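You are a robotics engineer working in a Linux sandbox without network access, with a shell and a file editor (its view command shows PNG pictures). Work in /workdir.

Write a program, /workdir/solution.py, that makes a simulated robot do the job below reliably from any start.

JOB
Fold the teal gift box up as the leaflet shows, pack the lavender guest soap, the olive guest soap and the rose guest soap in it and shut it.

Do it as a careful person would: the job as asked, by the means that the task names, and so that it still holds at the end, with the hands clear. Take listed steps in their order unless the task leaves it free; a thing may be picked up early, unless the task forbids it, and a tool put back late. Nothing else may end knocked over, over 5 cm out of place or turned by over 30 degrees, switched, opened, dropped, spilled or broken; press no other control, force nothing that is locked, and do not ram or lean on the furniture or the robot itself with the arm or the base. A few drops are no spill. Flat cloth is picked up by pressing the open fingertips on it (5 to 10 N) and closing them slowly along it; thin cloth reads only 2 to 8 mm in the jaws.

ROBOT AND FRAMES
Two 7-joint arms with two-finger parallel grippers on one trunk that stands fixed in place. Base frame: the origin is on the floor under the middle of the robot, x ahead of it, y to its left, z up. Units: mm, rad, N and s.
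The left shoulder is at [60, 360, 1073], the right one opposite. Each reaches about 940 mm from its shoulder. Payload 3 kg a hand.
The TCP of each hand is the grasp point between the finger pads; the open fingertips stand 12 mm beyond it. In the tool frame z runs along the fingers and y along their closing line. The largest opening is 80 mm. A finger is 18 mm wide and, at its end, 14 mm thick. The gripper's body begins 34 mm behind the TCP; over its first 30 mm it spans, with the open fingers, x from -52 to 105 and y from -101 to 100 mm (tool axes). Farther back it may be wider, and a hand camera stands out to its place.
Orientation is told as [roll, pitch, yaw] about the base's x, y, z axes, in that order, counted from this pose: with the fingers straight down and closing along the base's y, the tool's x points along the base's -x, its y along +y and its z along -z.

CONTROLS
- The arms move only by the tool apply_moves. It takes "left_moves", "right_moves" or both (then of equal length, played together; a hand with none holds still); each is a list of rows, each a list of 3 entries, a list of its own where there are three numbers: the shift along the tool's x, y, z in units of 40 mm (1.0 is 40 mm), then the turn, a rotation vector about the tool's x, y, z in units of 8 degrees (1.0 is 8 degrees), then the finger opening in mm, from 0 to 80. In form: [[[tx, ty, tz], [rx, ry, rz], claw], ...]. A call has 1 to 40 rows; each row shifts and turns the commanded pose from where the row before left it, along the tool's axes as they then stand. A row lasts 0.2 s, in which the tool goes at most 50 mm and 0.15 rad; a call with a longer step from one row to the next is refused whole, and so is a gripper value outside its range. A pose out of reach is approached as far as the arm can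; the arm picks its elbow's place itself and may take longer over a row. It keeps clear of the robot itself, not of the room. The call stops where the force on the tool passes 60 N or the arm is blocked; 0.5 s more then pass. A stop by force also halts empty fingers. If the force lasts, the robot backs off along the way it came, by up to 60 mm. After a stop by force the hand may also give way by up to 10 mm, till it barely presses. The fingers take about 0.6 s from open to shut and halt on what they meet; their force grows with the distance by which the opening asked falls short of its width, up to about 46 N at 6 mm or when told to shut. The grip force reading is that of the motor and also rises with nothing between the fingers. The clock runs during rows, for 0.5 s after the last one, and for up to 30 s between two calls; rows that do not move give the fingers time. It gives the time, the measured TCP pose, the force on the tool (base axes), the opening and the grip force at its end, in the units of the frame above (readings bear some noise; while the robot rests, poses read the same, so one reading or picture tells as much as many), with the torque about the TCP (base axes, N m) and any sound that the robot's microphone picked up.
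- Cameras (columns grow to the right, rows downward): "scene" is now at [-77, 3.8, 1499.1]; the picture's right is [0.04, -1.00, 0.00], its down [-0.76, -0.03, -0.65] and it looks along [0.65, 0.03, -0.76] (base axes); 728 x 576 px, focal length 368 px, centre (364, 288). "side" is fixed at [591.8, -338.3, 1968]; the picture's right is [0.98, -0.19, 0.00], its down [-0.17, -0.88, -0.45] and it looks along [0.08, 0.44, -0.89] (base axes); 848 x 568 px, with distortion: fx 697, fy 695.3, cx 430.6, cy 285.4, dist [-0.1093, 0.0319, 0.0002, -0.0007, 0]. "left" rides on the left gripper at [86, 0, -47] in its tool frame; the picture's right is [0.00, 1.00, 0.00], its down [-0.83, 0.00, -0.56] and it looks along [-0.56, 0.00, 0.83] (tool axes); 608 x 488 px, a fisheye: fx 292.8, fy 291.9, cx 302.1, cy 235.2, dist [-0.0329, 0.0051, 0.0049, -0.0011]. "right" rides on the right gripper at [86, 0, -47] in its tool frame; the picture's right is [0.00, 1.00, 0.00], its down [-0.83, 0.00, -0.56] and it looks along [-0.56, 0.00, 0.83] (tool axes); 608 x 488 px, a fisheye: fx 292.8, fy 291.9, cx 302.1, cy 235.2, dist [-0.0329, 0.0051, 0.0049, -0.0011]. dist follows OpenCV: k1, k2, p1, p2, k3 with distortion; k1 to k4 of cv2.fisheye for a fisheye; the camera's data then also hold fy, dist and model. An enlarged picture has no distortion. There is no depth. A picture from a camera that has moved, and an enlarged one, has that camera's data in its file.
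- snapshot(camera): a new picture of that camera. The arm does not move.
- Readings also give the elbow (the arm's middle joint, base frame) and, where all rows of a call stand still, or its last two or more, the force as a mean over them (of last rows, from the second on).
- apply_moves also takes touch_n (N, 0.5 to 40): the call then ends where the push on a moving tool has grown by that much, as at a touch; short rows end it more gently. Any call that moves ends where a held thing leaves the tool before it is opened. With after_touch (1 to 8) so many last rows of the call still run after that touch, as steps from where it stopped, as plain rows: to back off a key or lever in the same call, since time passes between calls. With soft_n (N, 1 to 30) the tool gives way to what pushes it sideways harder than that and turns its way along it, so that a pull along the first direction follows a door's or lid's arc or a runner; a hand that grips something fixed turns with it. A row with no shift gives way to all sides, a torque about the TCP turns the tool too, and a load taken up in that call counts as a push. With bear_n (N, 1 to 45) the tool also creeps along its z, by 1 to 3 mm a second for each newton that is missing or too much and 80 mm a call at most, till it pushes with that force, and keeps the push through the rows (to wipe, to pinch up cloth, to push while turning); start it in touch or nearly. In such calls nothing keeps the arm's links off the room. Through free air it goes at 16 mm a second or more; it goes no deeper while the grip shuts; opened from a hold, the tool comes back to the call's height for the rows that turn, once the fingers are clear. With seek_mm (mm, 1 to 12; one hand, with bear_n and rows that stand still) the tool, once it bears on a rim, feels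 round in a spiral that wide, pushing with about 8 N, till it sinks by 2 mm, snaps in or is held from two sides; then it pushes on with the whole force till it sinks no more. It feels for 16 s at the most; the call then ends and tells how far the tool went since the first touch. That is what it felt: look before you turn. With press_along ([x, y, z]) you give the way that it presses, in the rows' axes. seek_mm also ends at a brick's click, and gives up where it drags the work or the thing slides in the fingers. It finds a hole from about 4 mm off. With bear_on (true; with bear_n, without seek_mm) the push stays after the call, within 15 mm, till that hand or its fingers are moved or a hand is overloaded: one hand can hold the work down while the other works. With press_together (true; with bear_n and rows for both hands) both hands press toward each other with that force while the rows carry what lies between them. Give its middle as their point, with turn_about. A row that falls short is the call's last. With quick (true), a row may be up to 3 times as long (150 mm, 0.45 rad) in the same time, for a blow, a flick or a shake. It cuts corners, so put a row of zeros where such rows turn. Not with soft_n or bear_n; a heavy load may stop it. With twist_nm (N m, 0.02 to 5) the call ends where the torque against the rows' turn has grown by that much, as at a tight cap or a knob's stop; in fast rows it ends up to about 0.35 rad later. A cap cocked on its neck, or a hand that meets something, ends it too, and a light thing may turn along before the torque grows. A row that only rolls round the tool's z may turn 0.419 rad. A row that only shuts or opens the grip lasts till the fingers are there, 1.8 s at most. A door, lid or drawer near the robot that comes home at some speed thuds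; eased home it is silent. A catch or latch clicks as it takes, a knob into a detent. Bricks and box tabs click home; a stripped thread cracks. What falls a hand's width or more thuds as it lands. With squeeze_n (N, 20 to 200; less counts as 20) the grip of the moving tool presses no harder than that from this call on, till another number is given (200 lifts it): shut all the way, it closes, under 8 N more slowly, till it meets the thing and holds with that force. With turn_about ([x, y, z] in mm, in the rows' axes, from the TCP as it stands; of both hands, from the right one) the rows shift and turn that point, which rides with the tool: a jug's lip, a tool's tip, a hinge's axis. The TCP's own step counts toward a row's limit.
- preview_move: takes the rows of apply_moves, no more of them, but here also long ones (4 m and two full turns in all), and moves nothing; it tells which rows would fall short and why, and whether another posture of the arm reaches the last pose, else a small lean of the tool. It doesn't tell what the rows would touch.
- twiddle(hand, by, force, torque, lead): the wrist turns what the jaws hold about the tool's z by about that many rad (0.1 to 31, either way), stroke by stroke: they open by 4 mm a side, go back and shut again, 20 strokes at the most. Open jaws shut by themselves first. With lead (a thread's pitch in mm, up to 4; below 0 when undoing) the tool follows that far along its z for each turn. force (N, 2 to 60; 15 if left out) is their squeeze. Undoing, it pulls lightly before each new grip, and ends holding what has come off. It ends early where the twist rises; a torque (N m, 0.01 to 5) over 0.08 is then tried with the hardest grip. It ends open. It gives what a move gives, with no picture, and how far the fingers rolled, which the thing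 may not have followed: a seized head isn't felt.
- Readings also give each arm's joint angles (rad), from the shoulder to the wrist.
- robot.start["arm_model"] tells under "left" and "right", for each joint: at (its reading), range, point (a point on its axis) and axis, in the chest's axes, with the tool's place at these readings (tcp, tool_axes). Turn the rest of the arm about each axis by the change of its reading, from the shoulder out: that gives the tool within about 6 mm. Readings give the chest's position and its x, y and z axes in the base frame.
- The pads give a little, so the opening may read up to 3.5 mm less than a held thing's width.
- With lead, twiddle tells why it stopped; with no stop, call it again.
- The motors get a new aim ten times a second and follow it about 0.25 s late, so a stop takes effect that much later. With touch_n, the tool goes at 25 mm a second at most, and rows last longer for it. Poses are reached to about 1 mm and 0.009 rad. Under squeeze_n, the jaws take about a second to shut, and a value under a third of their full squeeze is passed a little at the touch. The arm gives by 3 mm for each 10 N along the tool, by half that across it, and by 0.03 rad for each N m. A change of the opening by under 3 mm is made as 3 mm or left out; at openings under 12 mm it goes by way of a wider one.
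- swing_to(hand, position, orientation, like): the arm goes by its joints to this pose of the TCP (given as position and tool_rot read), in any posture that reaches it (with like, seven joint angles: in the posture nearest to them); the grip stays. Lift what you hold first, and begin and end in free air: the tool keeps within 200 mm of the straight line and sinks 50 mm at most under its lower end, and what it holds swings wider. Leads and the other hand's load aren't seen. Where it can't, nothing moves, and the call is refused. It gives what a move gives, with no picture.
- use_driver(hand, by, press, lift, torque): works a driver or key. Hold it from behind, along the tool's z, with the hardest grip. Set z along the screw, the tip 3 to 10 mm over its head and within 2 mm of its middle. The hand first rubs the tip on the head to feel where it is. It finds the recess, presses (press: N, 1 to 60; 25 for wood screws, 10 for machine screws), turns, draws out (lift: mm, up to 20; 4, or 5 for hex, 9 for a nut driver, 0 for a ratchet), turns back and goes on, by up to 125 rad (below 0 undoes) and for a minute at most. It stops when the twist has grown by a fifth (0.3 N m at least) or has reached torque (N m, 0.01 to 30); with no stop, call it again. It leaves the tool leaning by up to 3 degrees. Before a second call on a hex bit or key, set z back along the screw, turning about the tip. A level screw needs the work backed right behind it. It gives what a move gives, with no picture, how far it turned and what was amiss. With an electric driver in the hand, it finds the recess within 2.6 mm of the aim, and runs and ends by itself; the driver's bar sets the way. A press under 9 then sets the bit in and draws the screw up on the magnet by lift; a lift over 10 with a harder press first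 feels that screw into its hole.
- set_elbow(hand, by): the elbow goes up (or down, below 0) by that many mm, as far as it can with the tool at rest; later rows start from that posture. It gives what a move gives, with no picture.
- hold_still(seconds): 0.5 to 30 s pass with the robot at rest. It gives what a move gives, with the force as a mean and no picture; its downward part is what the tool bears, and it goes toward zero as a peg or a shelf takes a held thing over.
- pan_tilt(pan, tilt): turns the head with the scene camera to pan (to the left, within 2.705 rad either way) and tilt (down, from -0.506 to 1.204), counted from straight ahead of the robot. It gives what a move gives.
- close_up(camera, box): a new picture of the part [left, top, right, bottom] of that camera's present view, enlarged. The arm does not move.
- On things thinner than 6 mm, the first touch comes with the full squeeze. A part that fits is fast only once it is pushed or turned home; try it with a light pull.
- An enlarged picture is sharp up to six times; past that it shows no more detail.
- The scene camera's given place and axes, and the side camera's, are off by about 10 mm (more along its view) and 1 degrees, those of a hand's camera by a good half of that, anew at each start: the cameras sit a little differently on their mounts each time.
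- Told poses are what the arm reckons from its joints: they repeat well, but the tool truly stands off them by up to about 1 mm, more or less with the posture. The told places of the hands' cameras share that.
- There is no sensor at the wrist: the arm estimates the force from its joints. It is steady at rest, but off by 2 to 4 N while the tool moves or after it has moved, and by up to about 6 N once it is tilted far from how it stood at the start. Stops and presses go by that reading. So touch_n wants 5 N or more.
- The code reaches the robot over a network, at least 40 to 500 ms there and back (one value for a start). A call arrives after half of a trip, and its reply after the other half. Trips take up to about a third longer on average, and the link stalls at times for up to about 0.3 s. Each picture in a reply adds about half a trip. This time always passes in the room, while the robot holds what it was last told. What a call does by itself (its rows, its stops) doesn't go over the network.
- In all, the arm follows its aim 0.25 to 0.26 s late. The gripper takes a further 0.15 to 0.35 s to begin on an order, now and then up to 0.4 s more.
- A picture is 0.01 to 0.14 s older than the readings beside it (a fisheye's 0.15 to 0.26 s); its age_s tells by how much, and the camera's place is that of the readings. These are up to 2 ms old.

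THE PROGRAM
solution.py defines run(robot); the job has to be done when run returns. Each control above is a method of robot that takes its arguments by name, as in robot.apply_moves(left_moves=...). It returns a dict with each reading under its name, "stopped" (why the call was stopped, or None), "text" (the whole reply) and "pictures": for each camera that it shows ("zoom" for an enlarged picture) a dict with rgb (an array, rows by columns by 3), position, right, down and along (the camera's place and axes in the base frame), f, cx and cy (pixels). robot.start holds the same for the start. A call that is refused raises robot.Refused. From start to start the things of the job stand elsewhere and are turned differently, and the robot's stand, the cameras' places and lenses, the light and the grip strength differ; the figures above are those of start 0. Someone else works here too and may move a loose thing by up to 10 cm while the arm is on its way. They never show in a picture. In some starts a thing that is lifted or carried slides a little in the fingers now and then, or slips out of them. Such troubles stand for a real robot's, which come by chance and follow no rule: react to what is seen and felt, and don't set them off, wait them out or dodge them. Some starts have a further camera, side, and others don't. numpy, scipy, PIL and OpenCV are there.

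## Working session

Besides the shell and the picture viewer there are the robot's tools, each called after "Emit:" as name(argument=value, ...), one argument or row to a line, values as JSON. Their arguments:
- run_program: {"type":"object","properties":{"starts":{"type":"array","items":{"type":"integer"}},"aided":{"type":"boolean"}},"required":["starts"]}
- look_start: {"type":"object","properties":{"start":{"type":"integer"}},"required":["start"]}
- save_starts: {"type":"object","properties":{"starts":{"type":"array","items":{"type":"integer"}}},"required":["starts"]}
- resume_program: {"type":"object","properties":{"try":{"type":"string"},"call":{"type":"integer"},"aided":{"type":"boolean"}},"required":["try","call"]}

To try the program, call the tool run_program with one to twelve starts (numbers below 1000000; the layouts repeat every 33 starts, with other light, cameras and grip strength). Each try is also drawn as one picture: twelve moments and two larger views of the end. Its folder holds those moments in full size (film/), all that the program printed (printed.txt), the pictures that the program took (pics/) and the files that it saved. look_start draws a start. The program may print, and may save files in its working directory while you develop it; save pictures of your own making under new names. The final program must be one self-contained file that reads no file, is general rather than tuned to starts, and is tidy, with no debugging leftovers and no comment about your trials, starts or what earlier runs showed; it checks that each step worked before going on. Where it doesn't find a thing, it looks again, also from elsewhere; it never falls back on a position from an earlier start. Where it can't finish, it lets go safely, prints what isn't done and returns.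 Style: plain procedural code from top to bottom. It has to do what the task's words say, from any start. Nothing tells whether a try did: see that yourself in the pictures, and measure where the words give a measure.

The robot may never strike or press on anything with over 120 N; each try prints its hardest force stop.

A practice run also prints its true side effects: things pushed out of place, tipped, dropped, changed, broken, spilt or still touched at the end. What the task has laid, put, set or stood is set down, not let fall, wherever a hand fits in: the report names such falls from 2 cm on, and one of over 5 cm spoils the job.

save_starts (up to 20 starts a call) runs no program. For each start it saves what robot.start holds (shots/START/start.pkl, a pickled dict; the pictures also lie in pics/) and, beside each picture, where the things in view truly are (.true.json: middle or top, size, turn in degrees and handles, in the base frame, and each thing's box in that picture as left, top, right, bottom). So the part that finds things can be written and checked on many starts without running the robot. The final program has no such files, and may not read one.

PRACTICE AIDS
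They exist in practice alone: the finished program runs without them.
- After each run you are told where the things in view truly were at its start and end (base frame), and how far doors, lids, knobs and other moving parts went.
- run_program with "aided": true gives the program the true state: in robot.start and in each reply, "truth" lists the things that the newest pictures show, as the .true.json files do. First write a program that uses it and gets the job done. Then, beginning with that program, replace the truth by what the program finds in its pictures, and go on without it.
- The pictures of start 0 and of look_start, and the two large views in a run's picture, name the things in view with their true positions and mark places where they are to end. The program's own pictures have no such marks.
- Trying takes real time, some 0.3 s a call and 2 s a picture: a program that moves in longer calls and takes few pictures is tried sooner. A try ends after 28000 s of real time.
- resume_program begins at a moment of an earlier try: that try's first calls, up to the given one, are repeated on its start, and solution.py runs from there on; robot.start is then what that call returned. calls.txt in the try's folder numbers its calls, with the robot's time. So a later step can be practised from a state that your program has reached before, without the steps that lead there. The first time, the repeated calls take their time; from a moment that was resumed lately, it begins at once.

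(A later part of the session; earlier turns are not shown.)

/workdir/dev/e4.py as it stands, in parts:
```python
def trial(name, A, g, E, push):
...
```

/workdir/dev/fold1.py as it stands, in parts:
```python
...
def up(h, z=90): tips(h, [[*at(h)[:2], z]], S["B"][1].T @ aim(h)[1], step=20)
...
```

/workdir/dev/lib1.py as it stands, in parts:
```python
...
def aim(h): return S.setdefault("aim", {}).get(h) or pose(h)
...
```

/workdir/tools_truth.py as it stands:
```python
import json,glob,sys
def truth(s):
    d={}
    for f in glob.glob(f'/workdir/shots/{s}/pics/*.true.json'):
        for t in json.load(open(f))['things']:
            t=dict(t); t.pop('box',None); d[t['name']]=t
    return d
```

View /workdir/pics/a.png

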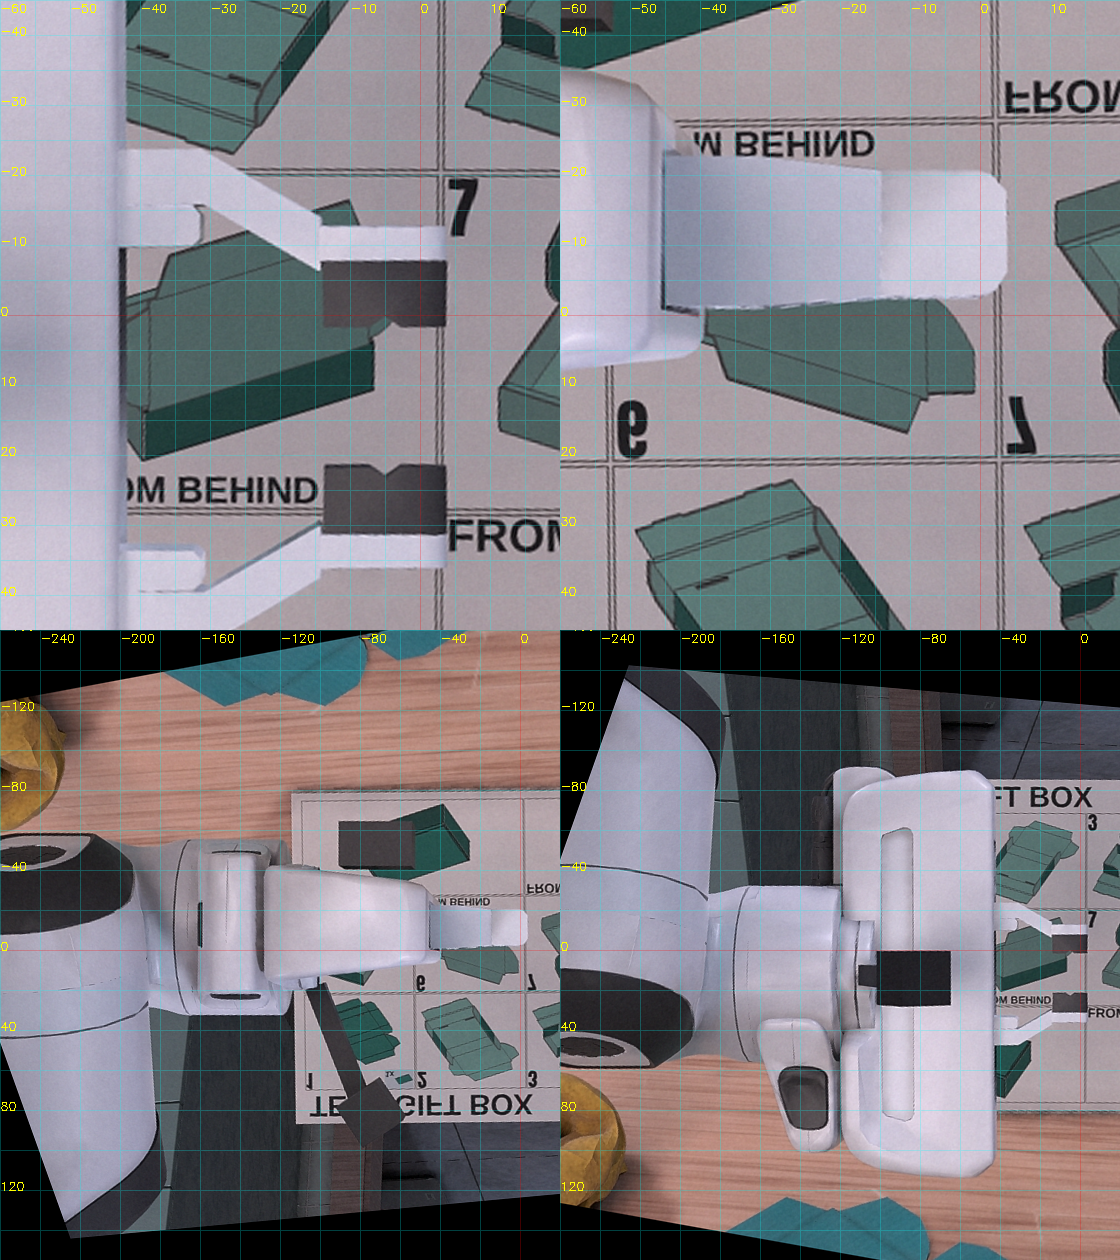

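View /workdir/pics/b.png

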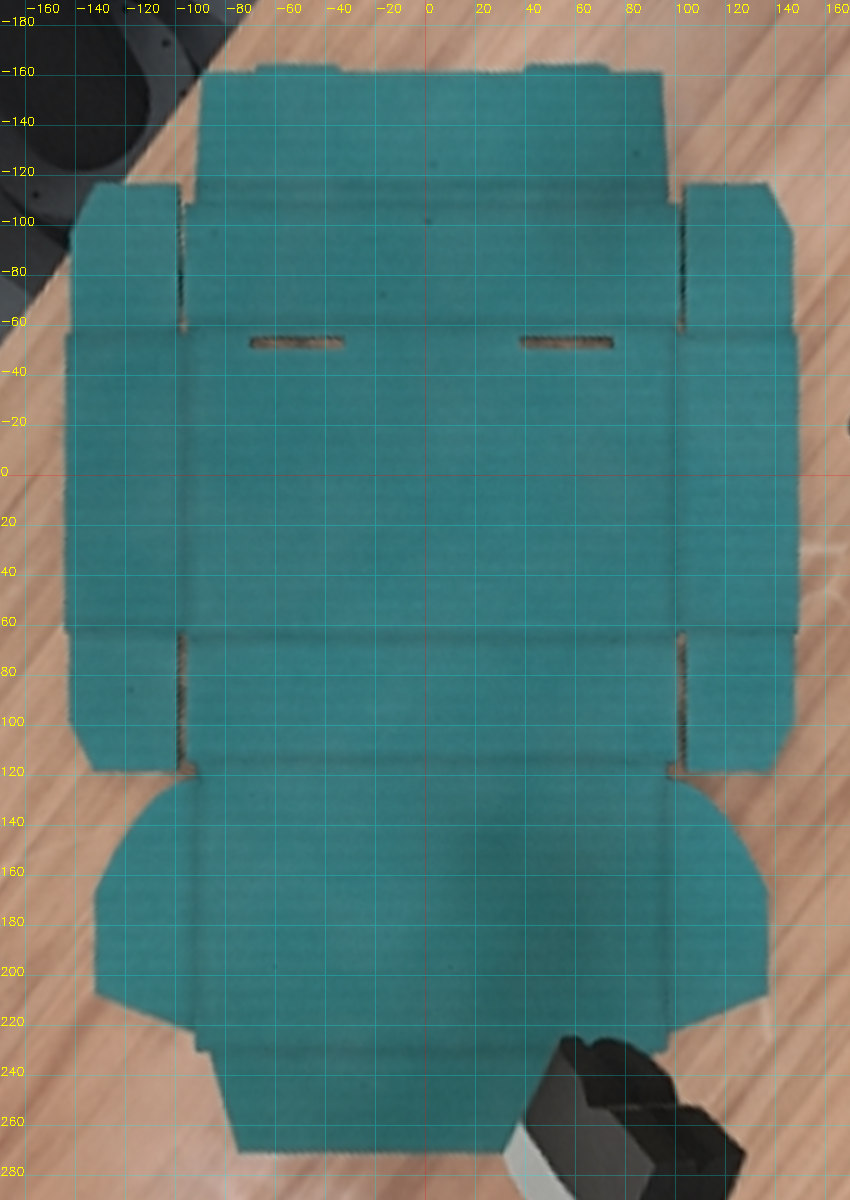

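```bash
mkdir -p /workdir/src; cd /workdir/src; cat > p1_base.py <<'E'
"""Folds the teal gift box as its leaflet shows, packs the three guest soaps in it and shuts it.

Lengths are in mm and angles in degrees. The box's frame has its origin under the middle of the
box's floor, with x along the long side, y toward the lid and z up.
"""
from types import SimpleNamespace

import cv2
import numpy as np
from scipy.spatial.transform import Rotation

HANDS = ("left", "right")
SHOULDER = {"left": np.array([60.0, 360.0]), "right": np.array([60.0, -360.0])}
PARK = {"left": (350.0, 510.0), "right": (345.0, -290.0)}
UP = np.array([0.0, 0.0, 1.0])
TIP = (0.0, 0.0, 12.0)  # between the fingertips, in the tool's frame
FINGER_HALF_WIDTH = 8.7
FINGER_THICKNESS = 13.0

S = SimpleNamespace()  # the robot, its last readings and what is known of the things


class Stuck(Exception):
    """A step cannot go on."""


# ---------------------------------------------------------------- geometry

def cos(angle):
    return np.cos(np.radians(angle))


def sin(angle):
    return np.sin(np.radians(angle))


def toward(heading):
    return np.stack([cos(heading), sin(heading), np.zeros_like(heading)], -1)


def heading_of(vector):
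    return np.degrees(np.arctan2(vector[..., 1], vector[..., 0]))


def wrap(angle, period=360):
    return (angle + period / 2) % period - period / 2


def length(vector):
    return np.linalg.norm(vector, axis=-1)


def frame(place=(0, 0, 0), turn=(0, 0, 0)):
    matrix = np.eye(4)
    matrix[:3, :3] = Rotation.from_rotvec(np.radians(turn)).as_matrix()
    matrix[:3, 3] = place
    return matrix


def turned_about(point, turn):
    return frame(point, turn) @ frame(-np.asarray(point))


def turn_of(matrix):
    return np.degrees(Rotation.from_matrix(matrix[:3, :3]).as_rotvec())


def carried(matrix, points):
    return np.asarray(points) @ matrix[:3, :3].T + matrix[:3, 3]


# ---------------------------------------------------------------- the box

CARD = 3.0
BACK_CREASE = np.array([0.0, 61.7, 1.5])
LID_CREASE = np.array([0.0, 61.7, 49.5])  # with the back wall up
FRONT = -58.0  # y of the middle of the finished front wall
RIM = 51.0
BALANCE = np.array([0.0, 46.0, 0.0])  # the flat blank's centre of mass
SIDES = {"left": -1, "right": 1}


def make_panels():
    """Each panel's parent, a point of its crease, the way it points and its outline, all as laid flat."""
    def whole(half):
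        return half + [(-x, y) for x, y in reversed(half)]

    panels = {
        "floor": (None, (0, 0), (0, 1), whole([(96.5, -61.6), (96.5, 61.7)])),
        "front wall": ("floor", (0, -61.6), (0, -1), whole([(96.5, -109.6), (96.5, -61.6)])),
        "wall top": ("front wall", (0, -109.6), (0, -1), whole([(93, -116.4), (93, -109.6)])),
        "inner wall": ("wall top", (0, -116.4), (0, -1),
                       whole([(36, -162.3), (38, -165), (69, -165), (71, -162.3), (90.5, -162.3), (93, -116.4)])),
        "back wall": ("floor", (0, 61.7), (0, 1), whole([(96.5, 61.7), (96.5, 109.7)])),
        "lid": ("back wall", (0, 109.7), (0, 1), whole([(92, 109.7), (92, 222.7)])),
        "flap": ("lid", (0, 222.7), (0, 1), whole([(87, 222.7), (75, 262.7)])),
    }
    for side, s in SIDES.items():
        for part, parent, crease, out, outline in (
                ("side", "floor", (96.5, 0), (1, 0), [(96.5, -58.2), (144.7, -58.2), (144.7, 58.2), (96.5, 58.2)]),
                ("front ear", f"{side} side", (120, -58.2), (0, -1),
                 [(99.5, -58.2), (99.5, -117.5), (133, -117.5), (143, -97.5), (143, -58.2)]),
                ("back ear", f"{side} side", (120, 58.2), (0, 1),
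                 [(143, 58.2), (143, 93.5), (133, 113.5), (99.5, 113.5), (99.5, 58.2)]),
                ("wing", "lid", (92, 180), (1, 0),
                 [(92, 115), (102, 119), (112, 128), (122, 142), (132, 162), (132, 201), (92, 216)])):
            panels[f"{side} {part}"] = (parent, (s * crease[0], crease[1]), (s * out[0], out[1]),
                                        [(s * x, y) for x, y in outline[::s]])
    return panels


PANELS = make_panels()


def ground_frame():
    """The box's frame as it would be with the floor on the table."""
    return frame((S.box["x"], S.box["y"], S.box["z"]), (0, 0, S.box["yaw"]))


def tray_frame():
    """The frame of the box's floor, which may be tipped up about the back wall's crease."""
    return ground_frame() @ turned_about(BACK_CREASE, (-S.box["tipped"], 0, 0))


def box_faces():
    """Both faces of each panel in the base frame, anticlockwise as seen from outside."""
    placed = {None: tray_frame()}
    faces = []
    for name, (parent, crease, out, outline) in PANELS.items():
        bend = S.box[name] + (S.box["tipped"] if name == "back wall" else 0)
        placed[name] = placed[parent] @ turned_about((*crease, CARD / 2), (bend * out[1], -bend * out[0], 0))
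        under = np.pad(np.array(outline, float), ((0, 0), (0, 1)))
        faces += [carried(placed[name], under + CARD * UP), carried(placed[name], under[::-1])]
    return faces


# ---------------------------------------------------------------- moving

def tool(hand):
    matrix = frame(S.read[hand + "_position"])
    matrix[:3, :3] = Rotation.from_euler("xyz", S.read[hand + "_tool_rot"]).as_matrix() * [-1, 1, -1]
    return matrix


def where(hand, corner=TIP):
    """Where a corner of the hand is, in the box's frame."""
    return carried(np.linalg.inv(ground_frame()) @ tool(hand), corner)


def attitude(heading, lean=(0, 0)):
    """Tool axes with the fingers down, the camera toward the heading and the wrist leant toward x and y."""
    z = -np.array([*np.tan(np.radians(lean)), 1.0])
    z /= length(z)
    y = np.cross(z, toward(heading))
    y /= length(y)
    return np.column_stack([np.cross(y, z), y, z])


def spot(point, axes, opening, corner=TIP, within=None):
    """A waypoint that puts a corner of the hand on a point of the box's frame, or of the frame given."""
    matrix = frame(np.asarray(point) - axes @ corner)
    matrix[:3, :3] = axes
    return (ground_frame() if within is None else within) @ matrix, opening


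def shifted(hand, shift=(0, 0, 0), opening=None):
    """A waypoint at a shift, along the box's axes, from where the hand is aimed."""
    return frame(ground_frame()[:3, :3] @ shift) @ S.aim[hand], S.opening[hand] if opening is None else opening


def play(paths, **options):
    """Runs one row for each waypoint of each hand's path, and tells whether the hands got to the end."""
    moves = {}
    for hand, path in paths.items():
        rows = moves[hand + "_moves"] = []
        for pose, opening in path:
            step = np.linalg.inv(S.aim[hand]) @ pose
            rows.append([(step[:3, 3] / 40).tolist(), (turn_of(step) / 8).tolist(), float(opening)])
            S.aim[hand], S.opening[hand] = pose, opening
    S.read = S.robot.apply_moves(**moves, **options)
    S.clicks += str(S.read.get("heard", "")).count("click")
    arrived = not S.read["stopped"]
    for hand in paths:
        force = length(S.read[hand + "_ft_force"])
        miss = np.linalg.inv(tool(hand)) @ S.aim[hand]
        arrived = arrived and length(miss[:3, 3]) < 5 + 0.35 * force and length(turn_of(miss)) < 5
        # Under a load the tool stands off its aim, and the next rows count from the aim.
        if not arrived or force < 5 or "bear_n" in options:
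            S.aim[hand] = tool(hand)
    return arrived


def move(hand, *waypoints, step=35, **options):
    """Goes straight from waypoint to waypoint, and tells whether the hand got to the end."""
    path, last = [], S.aim[hand]
    for pose, opening in waypoints:
        leg = np.linalg.inv(last) @ pose
        shift, turn = leg[:3, 3], turn_of(leg)
        rows = int(max(length(shift) / step, length(turn) / 8)) + 1
        path += [(last @ frame(shift * k / rows, turn * k / rows), opening) for k in range(1, rows + 1)]
        last = pose
    return all(play({hand: path[k:k + 40]}, **options) for k in range(0, len(path), 40))


def go(hand, *waypoints, **options):
    if not move(hand, *waypoints, **options):
        raise Stuck(f"the {hand} hand did not get where it was sent ({S.read['stopped'] or 'it fell short'})")


def grip(hand, opening, **options):
    """Opens or shuts the fingers and gives the opening that they came to."""
    move(hand, shifted(hand, opening=opening), **options)
    return S.read[hand + "_gripper_width"]


def touch_down(hand, depth, step=1.5):
    if move(hand, shifted(hand, -depth * UP), step=step, touch_n=6) or not S.read["stopped"]:
        raise Stuck(f"the {hand} hand felt nothing under it")


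def bear(hand, force, along=-UP, **options):
    """Presses along a direction of the box's frame."""
    along = tool(hand)[:3, :3].T @ ground_frame()[:3, :3] @ along
    play({hand: [shifted(hand)] * 6}, bear_n=force, press_along=along.tolist(), **options)


def wait(seconds):
    S.read = S.robot.hold_still(seconds=seconds)


def rise(hand, height):
    """Lifts the fingertips to a height over the table, first easing off what they press on."""
    if length(S.read[hand + "_ft_force"]) > 8:
        move(hand, shifted(hand, 20 * UP), step=8)
        S.aim[hand] = tool(hand)
    if where(hand)[2] < height - 5:
        move(hand, shifted(hand, (height - where(hand)[2]) * UP), step=20)


def travel(hand, waypoint, height=130):
    """Goes up, across and down to a waypoint, with the wrist turning the way that its joint allows."""
    rise(hand, height)
    start, (end, opening) = S.aim[hand], waypoint
    over = frame(max(0, S.box["z"] + height - carried(end, TIP)[2]) * UP) @ end
    middle = 180 + 55 * SIDES[hand]
    turn = wrap(heading_of(end[:3, 0]) - middle) - wrap(heading_of(start[:3, 0]) - middle)
    halfway = frame((over[:3, 3] - start[:3, 3]) / 2) @ turned_about(start[:3, 3], turn / 2 * UP) @ start
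    go(hand, *[(pose, opening) for pose in ([halfway] if abs(turn) > 120 else []) + [over, end]])


def park(*hands):
    """Takes the hands out of the scene camera's view of the work."""
    for hand in hands:
        if length(tool(hand)[:2, 3] - PARK[hand]) > 10:
            travel(hand, spot((*PARK[hand], S.box["z"] + 200), attitude(180), S.opening[hand], within=np.eye(4)), 170)


E
cat > p2_vision.py <<'E'
# ---------------------------------------------------------------- seeing

def make_view(camera, picture):
    pose = frame(picture["position"])
    pose[:3, :3] = np.column_stack([picture["right"], picture["down"], picture["along"]])
    rgb = cv2.GaussianBlur(picture["rgb"].astype(np.float32), (0, 0), 0.8)
    return SimpleNamespace(camera=camera, pose=pose, rgb=rgb, fisheye=picture.get("dist"),
                           focal=np.array([picture["f"], picture.get("fy", picture["f"])]),
                           centre=np.array([picture["cx"], picture["cy"]]) - 0.5)


def snapshot(camera):
    return make_view(camera, S.robot.snapshot(camera=camera)["pictures"][camera])


def close_up(points, margin):
    """An enlarged view from the scene camera round these points."""
    pixels = project(S.scene, points)
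    margin = margin / scale(S.scene, points).mean()
    size = S.scene.rgb.shape[1::-1]
    box = np.clip([pixels.min(0) - margin, pixels.max(0) + margin], 0, size).astype(int)
    return make_view("scene", S.robot.close_up(camera="scene", box=box.ravel().tolist())["pictures"]["zoom"])


def camera_pose(view):
    mount = S.mount[view.camera]
    return view.pose @ frame(mount[:3], mount[3:])


def project(view, points):
    local = carried(np.linalg.inv(camera_pose(view)), points)
    across, depth = local[..., :2], local[..., 2:]
    if view.fisheye is None:
        return view.centre + view.focal * across / np.maximum(depth, 1)
    radius = length(across)[..., None] + 1e-9
    angle = np.arctan2(radius, depth)
    return view.centre + view.focal * across / radius * angle * np.polyval([*view.fisheye[::-1], 1], angle ** 2)


def scale(view, points):
    """The mm that a pixel spans at these points."""
    return length(points - view.pose[:3, 3]) / view.focal[0]


def sample(image, pixels, outside=np.nan):
    pixels = pixels.astype(np.float32)
    return cv2.remap(image, pixels[..., 0], pixels[..., 1], cv2.INTER_LINEAR, borderValue=(outside,) * 3)


def tealness(rgb):
    """Above zero where the colour is the box's."""
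    return rgb @ np.array([-1.42, 0.5, 0.5], np.float32)


def silhouette(view, faces):
    mask = np.zeros(view.rgb.shape[:2], np.uint8)
    for face in faces:
        cv2.fillPoly(mask, [np.round(project(view, face) * 8).astype(np.int32)], 1, shift=3)
    return mask


def match_outline(view, field, shape, reach):
    """Pairs points on a shape's outline with the nearest places where the field falls through zero.

    Gives a function that tells how far each pair is apart, and the share of the outline that was found.
    """
    faces = shape()
    corners = np.vstack(faces)
    blends, first = [], 0
    for face in faces:
        if np.cross(face, np.roll(face, -1, 0)).sum(0) @ (view.pose[:3, 3] - face[0]) > 0:
            for k in range(len(face)):
                a, b = first + k, first + (k + 1) % len(face)
                count = int(length(corners[a] - corners[b]) / 4)
                blends += [(a, b, (j + 0.5) / count) for j in range(count)]
        first += len(face)
    a, b, part = (np.array(column) for column in zip(*blends))
    points = corners[a] + (corners[b] - corners[a]) * part[:, None]
    pixels, size = project(view, points), scale(view, points)
    along = project(view, points + (corners[b] - corners[a]) / 100) - pixels
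    outward = along[:, ::-1] * [-1, 1] / length(along)[:, None]

    def across(image, offsets):
        return sample(image, pixels[:, None] + (outward / size[:, None])[:, None] * offsets[:, None])

    on_outline = across(silhouette(view, faces).astype(np.float32), np.array([2.5, 6.0])).max(1) < 0.5
    offsets = np.linspace(-reach, reach, 41)
    profile = across(field, offsets)
    falls = (profile[:, :-1] > 0) & (profile[:, 1:] <= 0)
    found = np.flatnonzero(on_outline & falls.any(1))
    nearest = np.where(falls, abs(offsets[:-1]), np.inf).argmin(1)[found]
    inner, outer = profile[found, nearest], profile[found, nearest + 1]
    seen = offsets[nearest] + (offsets[1] - offsets[0]) * inner / (inner - outer) + 0.5 * size[found]

    def misses():
        now = np.vstack(shape())
        moved = project(view, now[a] + (now[b] - now[a]) * part[:, None]) - pixels
        return ((moved * outward).sum(1) * size)[found] - seen

    return misses, len(found) / max(1, on_outline.sum())


def adjust(unknowns, measures, tolerance):
    """Changes the unknowns, each (holder, key, spread), till the measures are least, heeding no outliers."""
    guess = np.array([holder[key] for holder, key, _ in unknowns], float)
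    stiffness = np.array([spread ** -2.0 for _, _, spread in unknowns])

    def misses(values):
        for (holder, key, _), value in zip(unknowns, values):
            holder[key] = value
        return np.concatenate([measure() for measure in measures])

    values = guess
    miss = misses(values)
    slopes = np.array([(misses(values + nudge) - miss) / 0.05 for nudge in 0.05 * np.eye(len(guess))])
    for _ in range(4):
        weighted = slopes / (1 + (miss / tolerance) ** 2)
        values = values - np.linalg.solve(weighted @ slopes.T + np.diag(stiffness),
                                          weighted @ miss + stiffness * (values - guess))
        miss = misses(values)


def fit(view, field, shape, unknowns, reach):
    """Fits a shape to a view, and gives the share of its outline that then agrees with the picture."""
    for width in np.geomspace(reach, 3, 7):
        adjust(unknowns, [match_outline(view, field, shape, width)[0]], width / 3)
    return match_outline(view, field, shape, 2.5)[1]


def place_unknowns(thing):
    return [(thing, "x", 50), (thing, "y", 50), (thing, "yaw", 20)]


def overlap(view, teal):
    mask = silhouette(view, box_faces()) > 0
    return (mask & teal).sum() / max(1, (mask | teal).sum())


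def search_box(view, know_height):
    """Lays the box, as it is folded now, on the teal patch of a view that is most like it."""
    teal = cv2.morphologyEx((tealness(view.rgb) > 0).astype(np.uint8), cv2.MORPH_CLOSE, np.ones((3, 3)))
    _, labels, stats, centres = cv2.connectedComponentsWithStats(teal)
    eye = camera_pose(view)

    def ray(pixel):
        direction = eye[:3, :3] @ [*((pixel - view.centre) / view.focal), 1]
        return direction / max(-direction[2], 0.05)

    before = dict(S.box)
    best = (0, before)
    for label in 1 + np.argsort(-stats[1:, cv2.CC_STAT_AREA])[:3]:
        for yaw in range(-180, 180, 8):
            drop = eye[2, 3] - before["z"]
            x, y, z = eye[:3, 3] + drop * ray(centres[label])
            S.box.update(x=x, y=y, z=z, yaw=yaw)
            for _ in range(3):
                drawn = cv2.moments(silhouette(view, box_faces()), True)
                if drawn["m00"] == 0:
                    break
                shift = -drop * ray(np.array([drawn["m10"], drawn["m01"]]) / drawn["m00"])
                if not know_height:
                    drop = np.clip(drop * np.sqrt(drawn["m00"] / stats[label, cv2.CC_STAT_AREA]), 450, 1100)
                for key, change in zip("xyz", shift + drop * ray(centres[label])):
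                    S.box[key] += change
            best = max(best, (overlap(view, labels == label), dict(S.box)), key=lambda trial: trial[0])
    S.box.update(best[1] if best[0] > 0.7 else before)
    return best[0] > 0.7


E
cat > /workdir/dev/t1.py <<'E'
import sys,pickle,time; sys.path.append('/workdir')
from tools_truth import truth
exec(open('/workdir/src/p1_base.py').read()+open('/workdir/src/p2_vision.py').read())
for s in list(range(20))+list(range(33,53)):
    p=pickle.load(open(f'/workdir/shots/{s}/start.pkl','rb')); T=truth(s)['teal gift box']
    S.box=dict.fromkeys([*PANELS,'x','y','yaw','tipped'],0.0); S.box['z']=p['left_position'][2]-300; S.mount={c:np.zeros(6) for c in('scene','left','right')}
    v=make_view('scene',p['pictures']['scene']); t=time.time()
    ok=search_box(v,False); z0=S.box['z']
    q=fit(v,tealness(v.rgb),box_faces,place_unknowns(S.box)+[(S.box,'z',50)],15)
    print(s,ok,round(q,2),np.round([S.box['x']-T['centre'][0],S.box['y']-T['centre'][1],S.box['z']-T['centre'][2],wrap(S.box['yaw']-T['yaw']),z0-S.box['z']]),round(time.time()-t,1),end=' | ' if s%2 else '\n')
E
python3 /workdir/dev/t1.py
```

```text
0 True 0.89 [  1.  14. -18.   0. -21.] 1.2
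1 True 0.95 [ -2.  -4.  -9.  -0. -25.] 1.2 | 2 True 0.79 [ -8. -14. -14.  -0. -30.] 1.2
3 True 0.86 [  8.  17. -11.   1. -18.] 1.2 | 4 True 0.59 [ -2. -14. -21.   1. -48.] 1.2
5 True 0.68 [ -0.  -8. -12.  -1. -40.] 1.2 | 6 True 0.81 [ 22.  16. -10.  -0. -28.] 1.2
7 True 0.7 [ 34.   0. -11.   1. -28.] 1.2 | 8 True 0.58 [  3.  -1.  -9.  -1. -33.] 1.2
9 True 0.85 [ 34.  -8. -21.  -0. -26.] 1.2 | 10 True 0.68 [ -2.  12. -23.   1. -30.] 1.2
11 True 0.68 [  7.  -9. -21.   0. -39.] 1.2 | 12 True 0.86 [  8.   2. -16.  -0. -27.] 1.2
13 True 0.76 [ -2.  10.   6.   1. -29.] 1.2 | 14 True 0.74 [ 27.  -2.   4.   1. -25.] 1.2
15 True 0.63 [ 11.  14. -12.  -1. -39.] 1.2 | 16 True 0.64 [-16.   4.   4.  -0. -22.] 1.2
17 True 0.71 [  5.  11.  -4.   0. -28.] 1.2 | 18 True 0.8 [ -6.  -6. -17.   1. -26.] 1.2
19 True 0.84 [-10.  22.   4.   0. -25.] 1.2 | 33 True 0.54 [  4.   3. -23.   0. -40.] 1.2 | 34 True 0.78 [ 14.  -6.  -5.  -0. -32.] 1.2
35 True 0.56 [  7.  20. -13.  -1. -37.] 1.2 | 36 True 0.81 [ -5.   3. -29.   0. -29.] 1.2
37 True 0.39 [ 18.  -3. -46.   1. -53.] 1.2 | 38 True 0.71 [-11.   4.  -5.  -0. -34.] 1.2
39 True 0.81 [-15.  19.  11.  -1. -27.] 1.2 | 40 True 0.68 [-16.   2. -12.   0. -48.] 1.2
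41 True 0.62 [ 31.   4. -15.  -1. -35.] 1.2 | 42 True 0.52 [  8.  -9. -42.   1. -30.] 1.2
43 True 0.55 [  0.  -5. -26.  -0. -29.] 1.2 | 44 True 0.58 [ 14.   9.  -4.  -1. -56.] 1.2
45 True 0.71 [-12. -10. -10.  -1. -34.] 1.2 | 46 True 0.71 [ 36.  -4. -29.  -1. -33.] 1.2
47 True 0.8 [  4.  -5. -46.   0. -29.] 1.2 | 48 True 0.8 [ 16.   4. -25.  -0. -24.] 1.2
49 True 0.63 [  5.  14. -10.  -1. -24.] 1.2 | 50 True 0.71 [  4.  -9. -18.  -0. -36.] 1.2
51 True 0.71 [ 22.   4.  -8.  -0. -31.] 1.3 | 52 True 0.85 [ 22.  -3. -30.   1. -27.] 1.2
```

```bash
cd /workdir/src; cat > d1.py <<'E'
import pickle
def run(robot):
    S.robot, S.read, S.clicks = robot, robot.start, 0
    S.box=dict.fromkeys([*PANELS,'x','y','yaw','tipped'],0.0); S.box['z']=min(tool(h)[2,3] for h in HANDS)-240; S.mount={c:np.zeros(6) for c in('scene','left','right')}
    S.aim={h:tool(h) for h in HANDS}; S.opening={h:80 for h in HANDS}
    D={}; T={}
    def keep(name,r,c):
        D[name]=r['pictures'][c]
        for t in r.get('truth') or []: T[t['name']]=t
        return make_view('scene' if c=='zoom' else c,D[name])
    def zoom(name,P,m):
        px=project(S.scene,P); m=m/scale(S.scene,P).mean(); b=np.clip([px.min(0)-m,px.max(0)+m],0,(728,576)).astype(int)
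        return keep(name,robot.close_up(camera='scene',box=b.ravel().tolist()),'zoom')
    for h in HANDS:
        out=tool(h)[:2,3]-SHOULDER[h]; go(h,shifted(h,(*(out*(290/length(out)-1)),0)))
    park(*HANDS)
    print([S.read[h+'_joint angles'] for h in HANDS])
    S.scene=keep('scene',robot.snapshot(camera='scene'),'scene')
    search_box(S.scene,False)
    v=zoom('zoom',np.vstack(box_faces()),30)
    print(fit(v,tealness(v.rgb),box_faces,place_unknowns(S.box)+[(S.box,'z',50)],15), S.box['z'])
    c=carried(ground_frame(),BALANCE); I=np.eye(4)
    travel('left',spot(c+50*UP,attitude(180),0,within=I)); touch_down('left',100,4); z1=carried(tool('left'),TIP)[2]; f1=S.read['left_ft_force']
    rise('left',where('left')[2]+8); touch_down('left',30,1); D['touch']=carried(tool('left'),TIP)[2]; print(z1,f1,D['touch'],S.read['left_ft_force'])
    S.box['z']=c[2]=D['touch']-3
    for k,hd in enumerate((245,160,75)):
        travel('left',spot(c+85*toward(hd)+185*UP,attitude(hd),80,within=I)); keep(f'left{k}',robot.snapshot(camera='left'),'left')
    park('left')
    d=c[:2]-SHOULDER['right']; hd=heading_of(d)+180; p=SHOULDER['right']+d*min(1-85/length(d),720/length(d))
    travel('right',spot((*p,c[2]+185),attitude(hd),80,within=I)); keep('right0',robot.snapshot(camera='right'),'right'); park('right')
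    if 'olive guest soap' not in T: zoom('z0',c[None]+[60,-330,0],160)
    o=np.array(T['olive guest soap']['centre']); zoom('soaps',o[None],130)
    h=min(HANDS,key=lambda h:length(o[:2]-SHOULDER[h])); d=o[:2]-SHOULDER[h]; hd=heading_of(d)+180; p=SHOULDER[h]+d*min(1-20/length(d),750/length(d))
    travel(h,spot((*p,c[2]+110),attitude(hd),80,within=I)); keep('soap_'+h,robot.snapshot(camera=h),h)
    D['truth']=T; pickle.dump(D,open('data.pkl','wb'))
E
cat p1_base.py p2_vision.py d1.py > ../solution.py
```

```text
(no output)
```

Emit:
run_program(
  starts=[0,2,3,37,7,9,47,44,18,6],
  aided=true,
)

```text
start 0: the program ran to its end; ended at 52 s after 24 calls; force stops 0; side effects: none; picture: runs/031_start0/film.png
truly, at the start (base frame, mm): teal gift box middle [627.0, 318.0, 744.0], turned -25.0 degrees; lavender guest soap middle [842.0, -42.0, 763.0], turned 80.0 degrees; teal gift box inside top [628.0, 320.0, 746.0], turned -25.0 degrees; olive guest soap middle [772.0, -26.0, 763.0], turned 77.0 degrees; rose guest soap middle [702.0, -10.0, 763.0], turned 74.0 degrees; teal gift box left front ear middle [480.0, 291.0, 744.0], turned to -0.0 degrees (shut 90.0, open 0.0); teal gift box left side middle [518.0, 370.0, 744.0], turned to 0.0 degrees (shut 90.0, open 0.0); teal gift box front wall middle [590.0, 241.0, 744.0], turned to -0.0 degrees (shut 90.0, open 0.0); teal gift box wall top middle [578.0, 216.0, 744.0], turned to -0.0 degrees (shut 90.0, open 0.0); teal gift box inner wall middle [567.0, 192.0, 744.0], turned to -0.0 degrees (shut 90.0, open 0.0); teal gift box left back ear middle [555.0, 447.0, 744.0], turned to 0.0 degrees (shut 90.0, open 0.0); teal gift box back wall middle [664.0, 396.0, 744.0], turned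 to -0.0 degrees (shut 90.0, open 0.0); teal gift box right front ear middle [698.0, 188.0, 744.0], turned to -0.0 degrees (shut 90.0, open 0.0); teal gift box right side middle [736.0, 267.0, 744.0], turned to 0.0 degrees (shut 90.0, open 0.0); teal gift box left lid wing middle [600.0, 518.0, 744.0], turned to 0.0 degrees (shut 90.0, open 0.0); teal gift box lid middle [698.0, 469.0, 744.0], turned to -0.0 degrees (shut 90.0, open 0.0)
truly, at the end (base frame, mm): teal gift box middle [630.0, 318.0, 744.0], turned -25.0 degrees; lavender guest soap middle [842.0, -42.0, 763.0], turned 80.0 degrees; teal gift box inside top [630.0, 320.0, 746.0], turned -25.0 degrees; olive guest soap middle [772.0, -26.0, 763.0], turned 77.0 degrees; rose guest soap middle [702.0, -10.0, 763.0], turned 74.0 degrees; soap drying board middle [772.0, -26.0, 748.0], turned 77.0 degrees; teal gift box right front ear middle [701.0, 188.0, 744.0], turned to 0.0 degrees (shut 90.0, open 0.0); teal gift box left back ear middle [558.0, 447.0, 744.0], turned to 0.0 degrees (shut 90.0, open 0.0); teal gift box left side middle [521.0, 370.0, 744.0], turned to 0.0 degrees (shut 90.0, open 0.0); teal gift box inner wall middle [570.0, 192.0, 744.0], turned to 0.0 degrees (shut 90.0, open 0.0); teal gift box wall top middle [581.0, 216.0, 744.0], turned to 0.0 degrees (shut 90.0, open 0.0); teal gift box left lid wing middle [603.0, 518.0, 744.0], turned to 0.0 degrees (shut 90.0, open 0.0); teal gift box left front ear middle [483.0, 291.0, 744.0], turned to 0.0 degrees (shut 90.0, open 0.0); teal gift box right side middle [739.0, 266.0, 744.0], turned to 0.0 degrees (shut 90.0, open 0.0); teal gift box front wall middle [593.0, 241.0, 744.0], turned to 0.0 degrees (shut 90.0, open 0.0);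 teal gift box back wall middle [667.0, 396.0, 744.0], turned to -0.0 degrees (shut 90.0, open 0.0)
truly, parts that move: teal gift box left front ear turns from 90 (shut) to 0 (open) degrees: -0 at the start, -0 to -0 on the way, 0 at the end; teal gift box left side turns from 90 (shut) to 0 (open) degrees: 0 at the start, 0 to 0 on the way, 0 at the end; teal gift box front wall turns from 90 (shut) to 0 (open) degrees: -0 at the start, -0 to -0 on the way, 0 at the end; teal gift box wall top turns from 90 (shut) to 0 (open) degrees: -0 at the start, -0 to -0 on the way, 0 at the end; teal gift box inner wall turns from 90 (shut) to 0 (open) degrees: -0 at the start, -0 to -0 on the way, 0 at the end; teal gift box left back ear turns from 90 (shut) to 0 (open) degrees: 0 at the start, 0 to 0 on the way, 0 at the end; teal gift box back wall turns from 90 (shut) to 0 (open) degrees: -0 at the start, -0 to -0 on the way, -0 at the end; teal gift box right front ear turns from 90 (shut) to 0 (open) degrees: -0 at the start, -0 to -0 on the way, 0 at the end
[[-0.211, -0.663, -0.274, 2.826, -0.204, 0.972, -0.312], [-0.182, -0.853, 0.447, 2.901, 0.379, 1.072, -0.065]]
1.0 735.2431422455393
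745.8000539999595 [0.6, 2.4, -1.1] 745.9000539999595 [1.0, 1.5, -0.4]

start 2: the program ran to its end; ended at 46 s after 24 calls; force stops 0; side effects: none; picture: runs/031_start2/film.png
truly, at the start (base frame, mm): teal gift box middle [520.0, 352.0, 737.0], turned 23.0 degrees; lavender guest soap middle [825.0, 20.0, 756.0], turned 83.0 degrees; teal gift box inside top [519.0, 354.0, 738.0], turned 23.0 degrees; olive guest soap middle [755.0, 32.0, 756.0], turned 80.0 degrees; rose guest soap middle [684.0, 44.0, 756.0], turned 77.0 degrees; teal gift box back wall middle [486.0, 431.0, 737.0], turned to -0.0 degrees (shut 90.0, open 0.0); teal gift box lid middle [454.0, 505.0, 737.0], turned to -0.0 degrees (shut 90.0, open 0.0); teal gift box right back ear middle [597.0, 478.0, 737.0], turned to 0.0 degrees (shut 90.0, open 0.0); teal gift box right side middle [631.0, 399.0, 737.0], turned to 0.0 degrees (shut 90.0, open 0.0); teal gift box left back ear middle [375.0, 383.0, 737.0], turned to 0.0 degrees (shut 90.0, open 0.0); teal gift box left side middle [409.0, 305.0, 737.0], turned to 0.0 degrees (shut 90.0, open 0.0); hand towel middle [694.0, -288.0, 1168.0], its own corners [[577.0, -320.0, 1040.0], [810.0, -271.0, 1042.0], [803.0, -249.0, 1050.0], [577.0, -309.0, 1051.0]], 6% lying open; teal gift box front wall middle [553.0, 273.0, 737.0], turned to -0.0 degrees (shut 90.0, open 0.0); teal gift box right lid wing middle [554.0, 550.0, 737.0], turned to 0.0 degrees (shut 90.0, open 0.0); teal gift box left lid wing middle [352.0, 464.0, 737.0], turned to 0.0 degrees (shut 90.0, open 0.0); teal gift box wall top middle [564.0, 248.0, 737.0], turned to -0.0 degrees (shut 90.0, open 0.0)
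truly, at the end (base frame, mm): teal gift box middle [520.0, 352.0, 737.0], turned 23.0 degrees; lavender guest soap middle [825.0, 20.0, 756.0], turned 83.0 degrees; teal gift box inside top [519.0, 354.0, 738.0], turned 23.0 degrees; olive guest soap middle [755.0, 32.0, 756.0], turned 80.0 degrees; rose guest soap middle [684.0, 44.0, 756.0], turned 77.0 degrees; soap drying board middle [755.0, 32.0, 740.0], turned 80.0 degrees; teal gift box inner wall middle [575.0, 223.0, 737.0], turned to -0.0 degrees (shut 90.0, open 0.0); teal gift box wall top middle [564.0, 248.0, 737.0], turned to -0.0 degrees (shut 90.0, open 0.0); teal gift box right front ear middle [665.0, 319.0, 737.0], turned to 0.0 degrees (shut 90.0, open 0.0); teal gift box front wall middle [553.0, 273.0, 737.0], turned to 0.0 degrees (shut 90.0, open 0.0); teal gift box left front ear middle [443.0, 224.0, 737.0], turned to 0.0 degrees (shut 90.0, open 0.0); teal gift box right side middle [631.0, 400.0, 737.0], turned to 0.0 degrees (shut 90.0, open 0.0); gift box leaflet middle [981.0, 363.0, 868.0], turned -70.0 degrees; hand towel middle [694.0, -288.0, 1168.0], its own corners [[577.0, -320.0, 1040.0], [810.0, -271.0, 1042.0], [803.0, -249.0, 1050.0], [577.0, -309.0, 1051.0]], 6% lying open; teal gift box left side middle [409.0, 305.0, 737.0], turned to 0.0 degrees (shut 90.0, open 0.0)
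truly, parts that move: teal gift box back wall turns from 90 (shut) to 0 (open) degrees: -0 at the start, -0 to -0 on the way, -0 at the end; teal gift box lid turns from 90 (shut) to 0 (open) degrees: -0 at the start, -0 to -0 on the way, 0 at the end; teal gift box right back ear turns from 90 (shut) to 0 (open) degrees: 0 at the start, 0 to 0 on the way, 0 at the end; teal gift box right side turns from 90 (shut) to 0 (open) degrees: 0 at the start, 0 to 0 on the way, 0 at the end; teal gift box left back ear turns from 90 (shut) to 0 (open) degrees: 0 at the start, 0 to 0 on the way, 0 at the end; teal gift box left side turns from 90 (shut) to 0 (open) degrees: 0 at the start, 0 to 0 on the way, 0 at the end; teal gift box front wall turns from 90 (shut) to 0 (open) degrees: -0 at the start, -0 to -0 on the way, 0 at the end; teal gift box right lid wing turns from 90 (shut) to 0 (open) degrees: 0 at the start, 0 to 0 on the way, 0 at the end
[[-0.314, -0.552, -0.185, 2.894, -0.134, 0.796, -0.379], [0.302, -0.686, -0.077, 2.986, -0.065, 0.841, 0.286]]
1.0 727.0691591986634
738.6002999975001 [1.1, 0.4, 0.9] 738.6002999975001 [-0.3, 0.4, -0.3]

start 3: the program ran to its end; ended at 54 s after 24 calls; force stops 0; side effects: none; picture: runs/031_start3/film.png
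truly, at the start (base frame, mm): teal gift box middle [502.0, -53.0, 750.0], turned -85.0 degrees; lavender guest soap middle [589.0, -343.0, 769.0], turned 93.0 degrees; teal gift box inside top [504.0, -53.0, 751.0], turned -85.0 degrees; olive guest soap middle [517.0, -342.0, 769.0], turned 90.0 degrees; rose guest soap middle [445.0, -341.0, 769.0], turned 87.0 degrees; soap drying board middle [517.0, -342.0, 753.0], turned 90.0 degrees; hand towel middle [384.0, -671.0, 1181.0], its own corners [[267.0, -643.0, 1053.0], [495.0, -712.0, 1055.0], [499.0, -689.0, 1063.0], [273.0, -633.0, 1064.0]], 6% lying open; teal gift box front wall middle [417.0, -60.0, 750.0], turned to -0.0 degrees (shut 90.0, open 0.0); teal gift box wall top middle [389.0, -62.0, 750.0], turned to -0.0 degrees (shut 90.0, open 0.0); teal gift box left side middle [493.0, 67.0, 750.0], turned to 0.0 degrees (shut 90.0, open 0.0); teal gift box back wall middle [588.0, -46.0, 750.0], turned to -0.0 degrees (shut 90.0, open 0.0); teal gift box left front ear middle [405.0, 60.0, 750.0], turned to -0.0 degrees (shut 90.0, open 0.0); teal gift box inner wall middle [363.0, -64.0, 750.0], turned to -0.0 degrees (shut 90.0, open 0.0); teal gift box left back ear middle [577.0, 74.0, 750.0], turned to 0.0 degrees (shut 90.0, open 0.0); teal gift box right side middle [512.0, -173.0, 750.0], turned to 0.0 degrees (shut 90.0, open 0.0); teal gift box right front ear middle [425.0, -180.0, 750.0], turned to -0.0 degrees (shut 90.0, open 0.0)
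truly, at the end (base frame, mm): teal gift box middle [502.0, -53.0, 750.0], turned -85.0 degrees; lavender guest soap middle [589.0, -343.0, 769.0], turned 93.0 degrees; teal gift box inside top [504.0, -53.0, 751.0], turned -85.0 degrees; olive guest soap middle [517.0, -342.0, 769.0], turned 90.0 degrees; rose guest soap middle [445.0, -341.0, 769.0], turned 87.0 degrees; soap drying board middle [517.0, -342.0, 753.0], turned 90.0 degrees; teal gift box right side middle [512.0, -174.0, 750.0], turned to 0.0 degrees (shut 90.0, open 0.0); teal gift box right front ear middle [425.0, -180.0, 750.0], turned to 0.0 degrees (shut 90.0, open 0.0); teal gift box right back ear middle [597.0, -167.0, 750.0], turned to 0.0 degrees (shut 90.0, open 0.0); teal gift box right lid wing middle [680.0, -149.0, 750.0], turned to 0.0 degrees (shut 90.0, open 0.0); teal gift box front wall middle [417.0, -60.0, 750.0], turned to 0.0 degrees (shut 90.0, open 0.0); teal gift box wall top middle [390.0, -62.0, 750.0], turned to -0.0 degrees (shut 90.0, open 0.0); teal gift box inner wall middle [363.0, -65.0, 750.0], turned to -0.0 degrees (shut 90.0, open 0.0); teal gift box back wall middle [588.0, -46.0, 750.0], turned to -0.0 degrees (shut 90.0, open 0.0); teal gift box lid middle [668.0, -40.0, 750.0], turned to 0.0 degrees (shut 90.0, open 0.0); teal gift box lid flap middle [744.0, -34.0, 750.0], turned to -0.0 degrees (shut 90.0, open 0.0)
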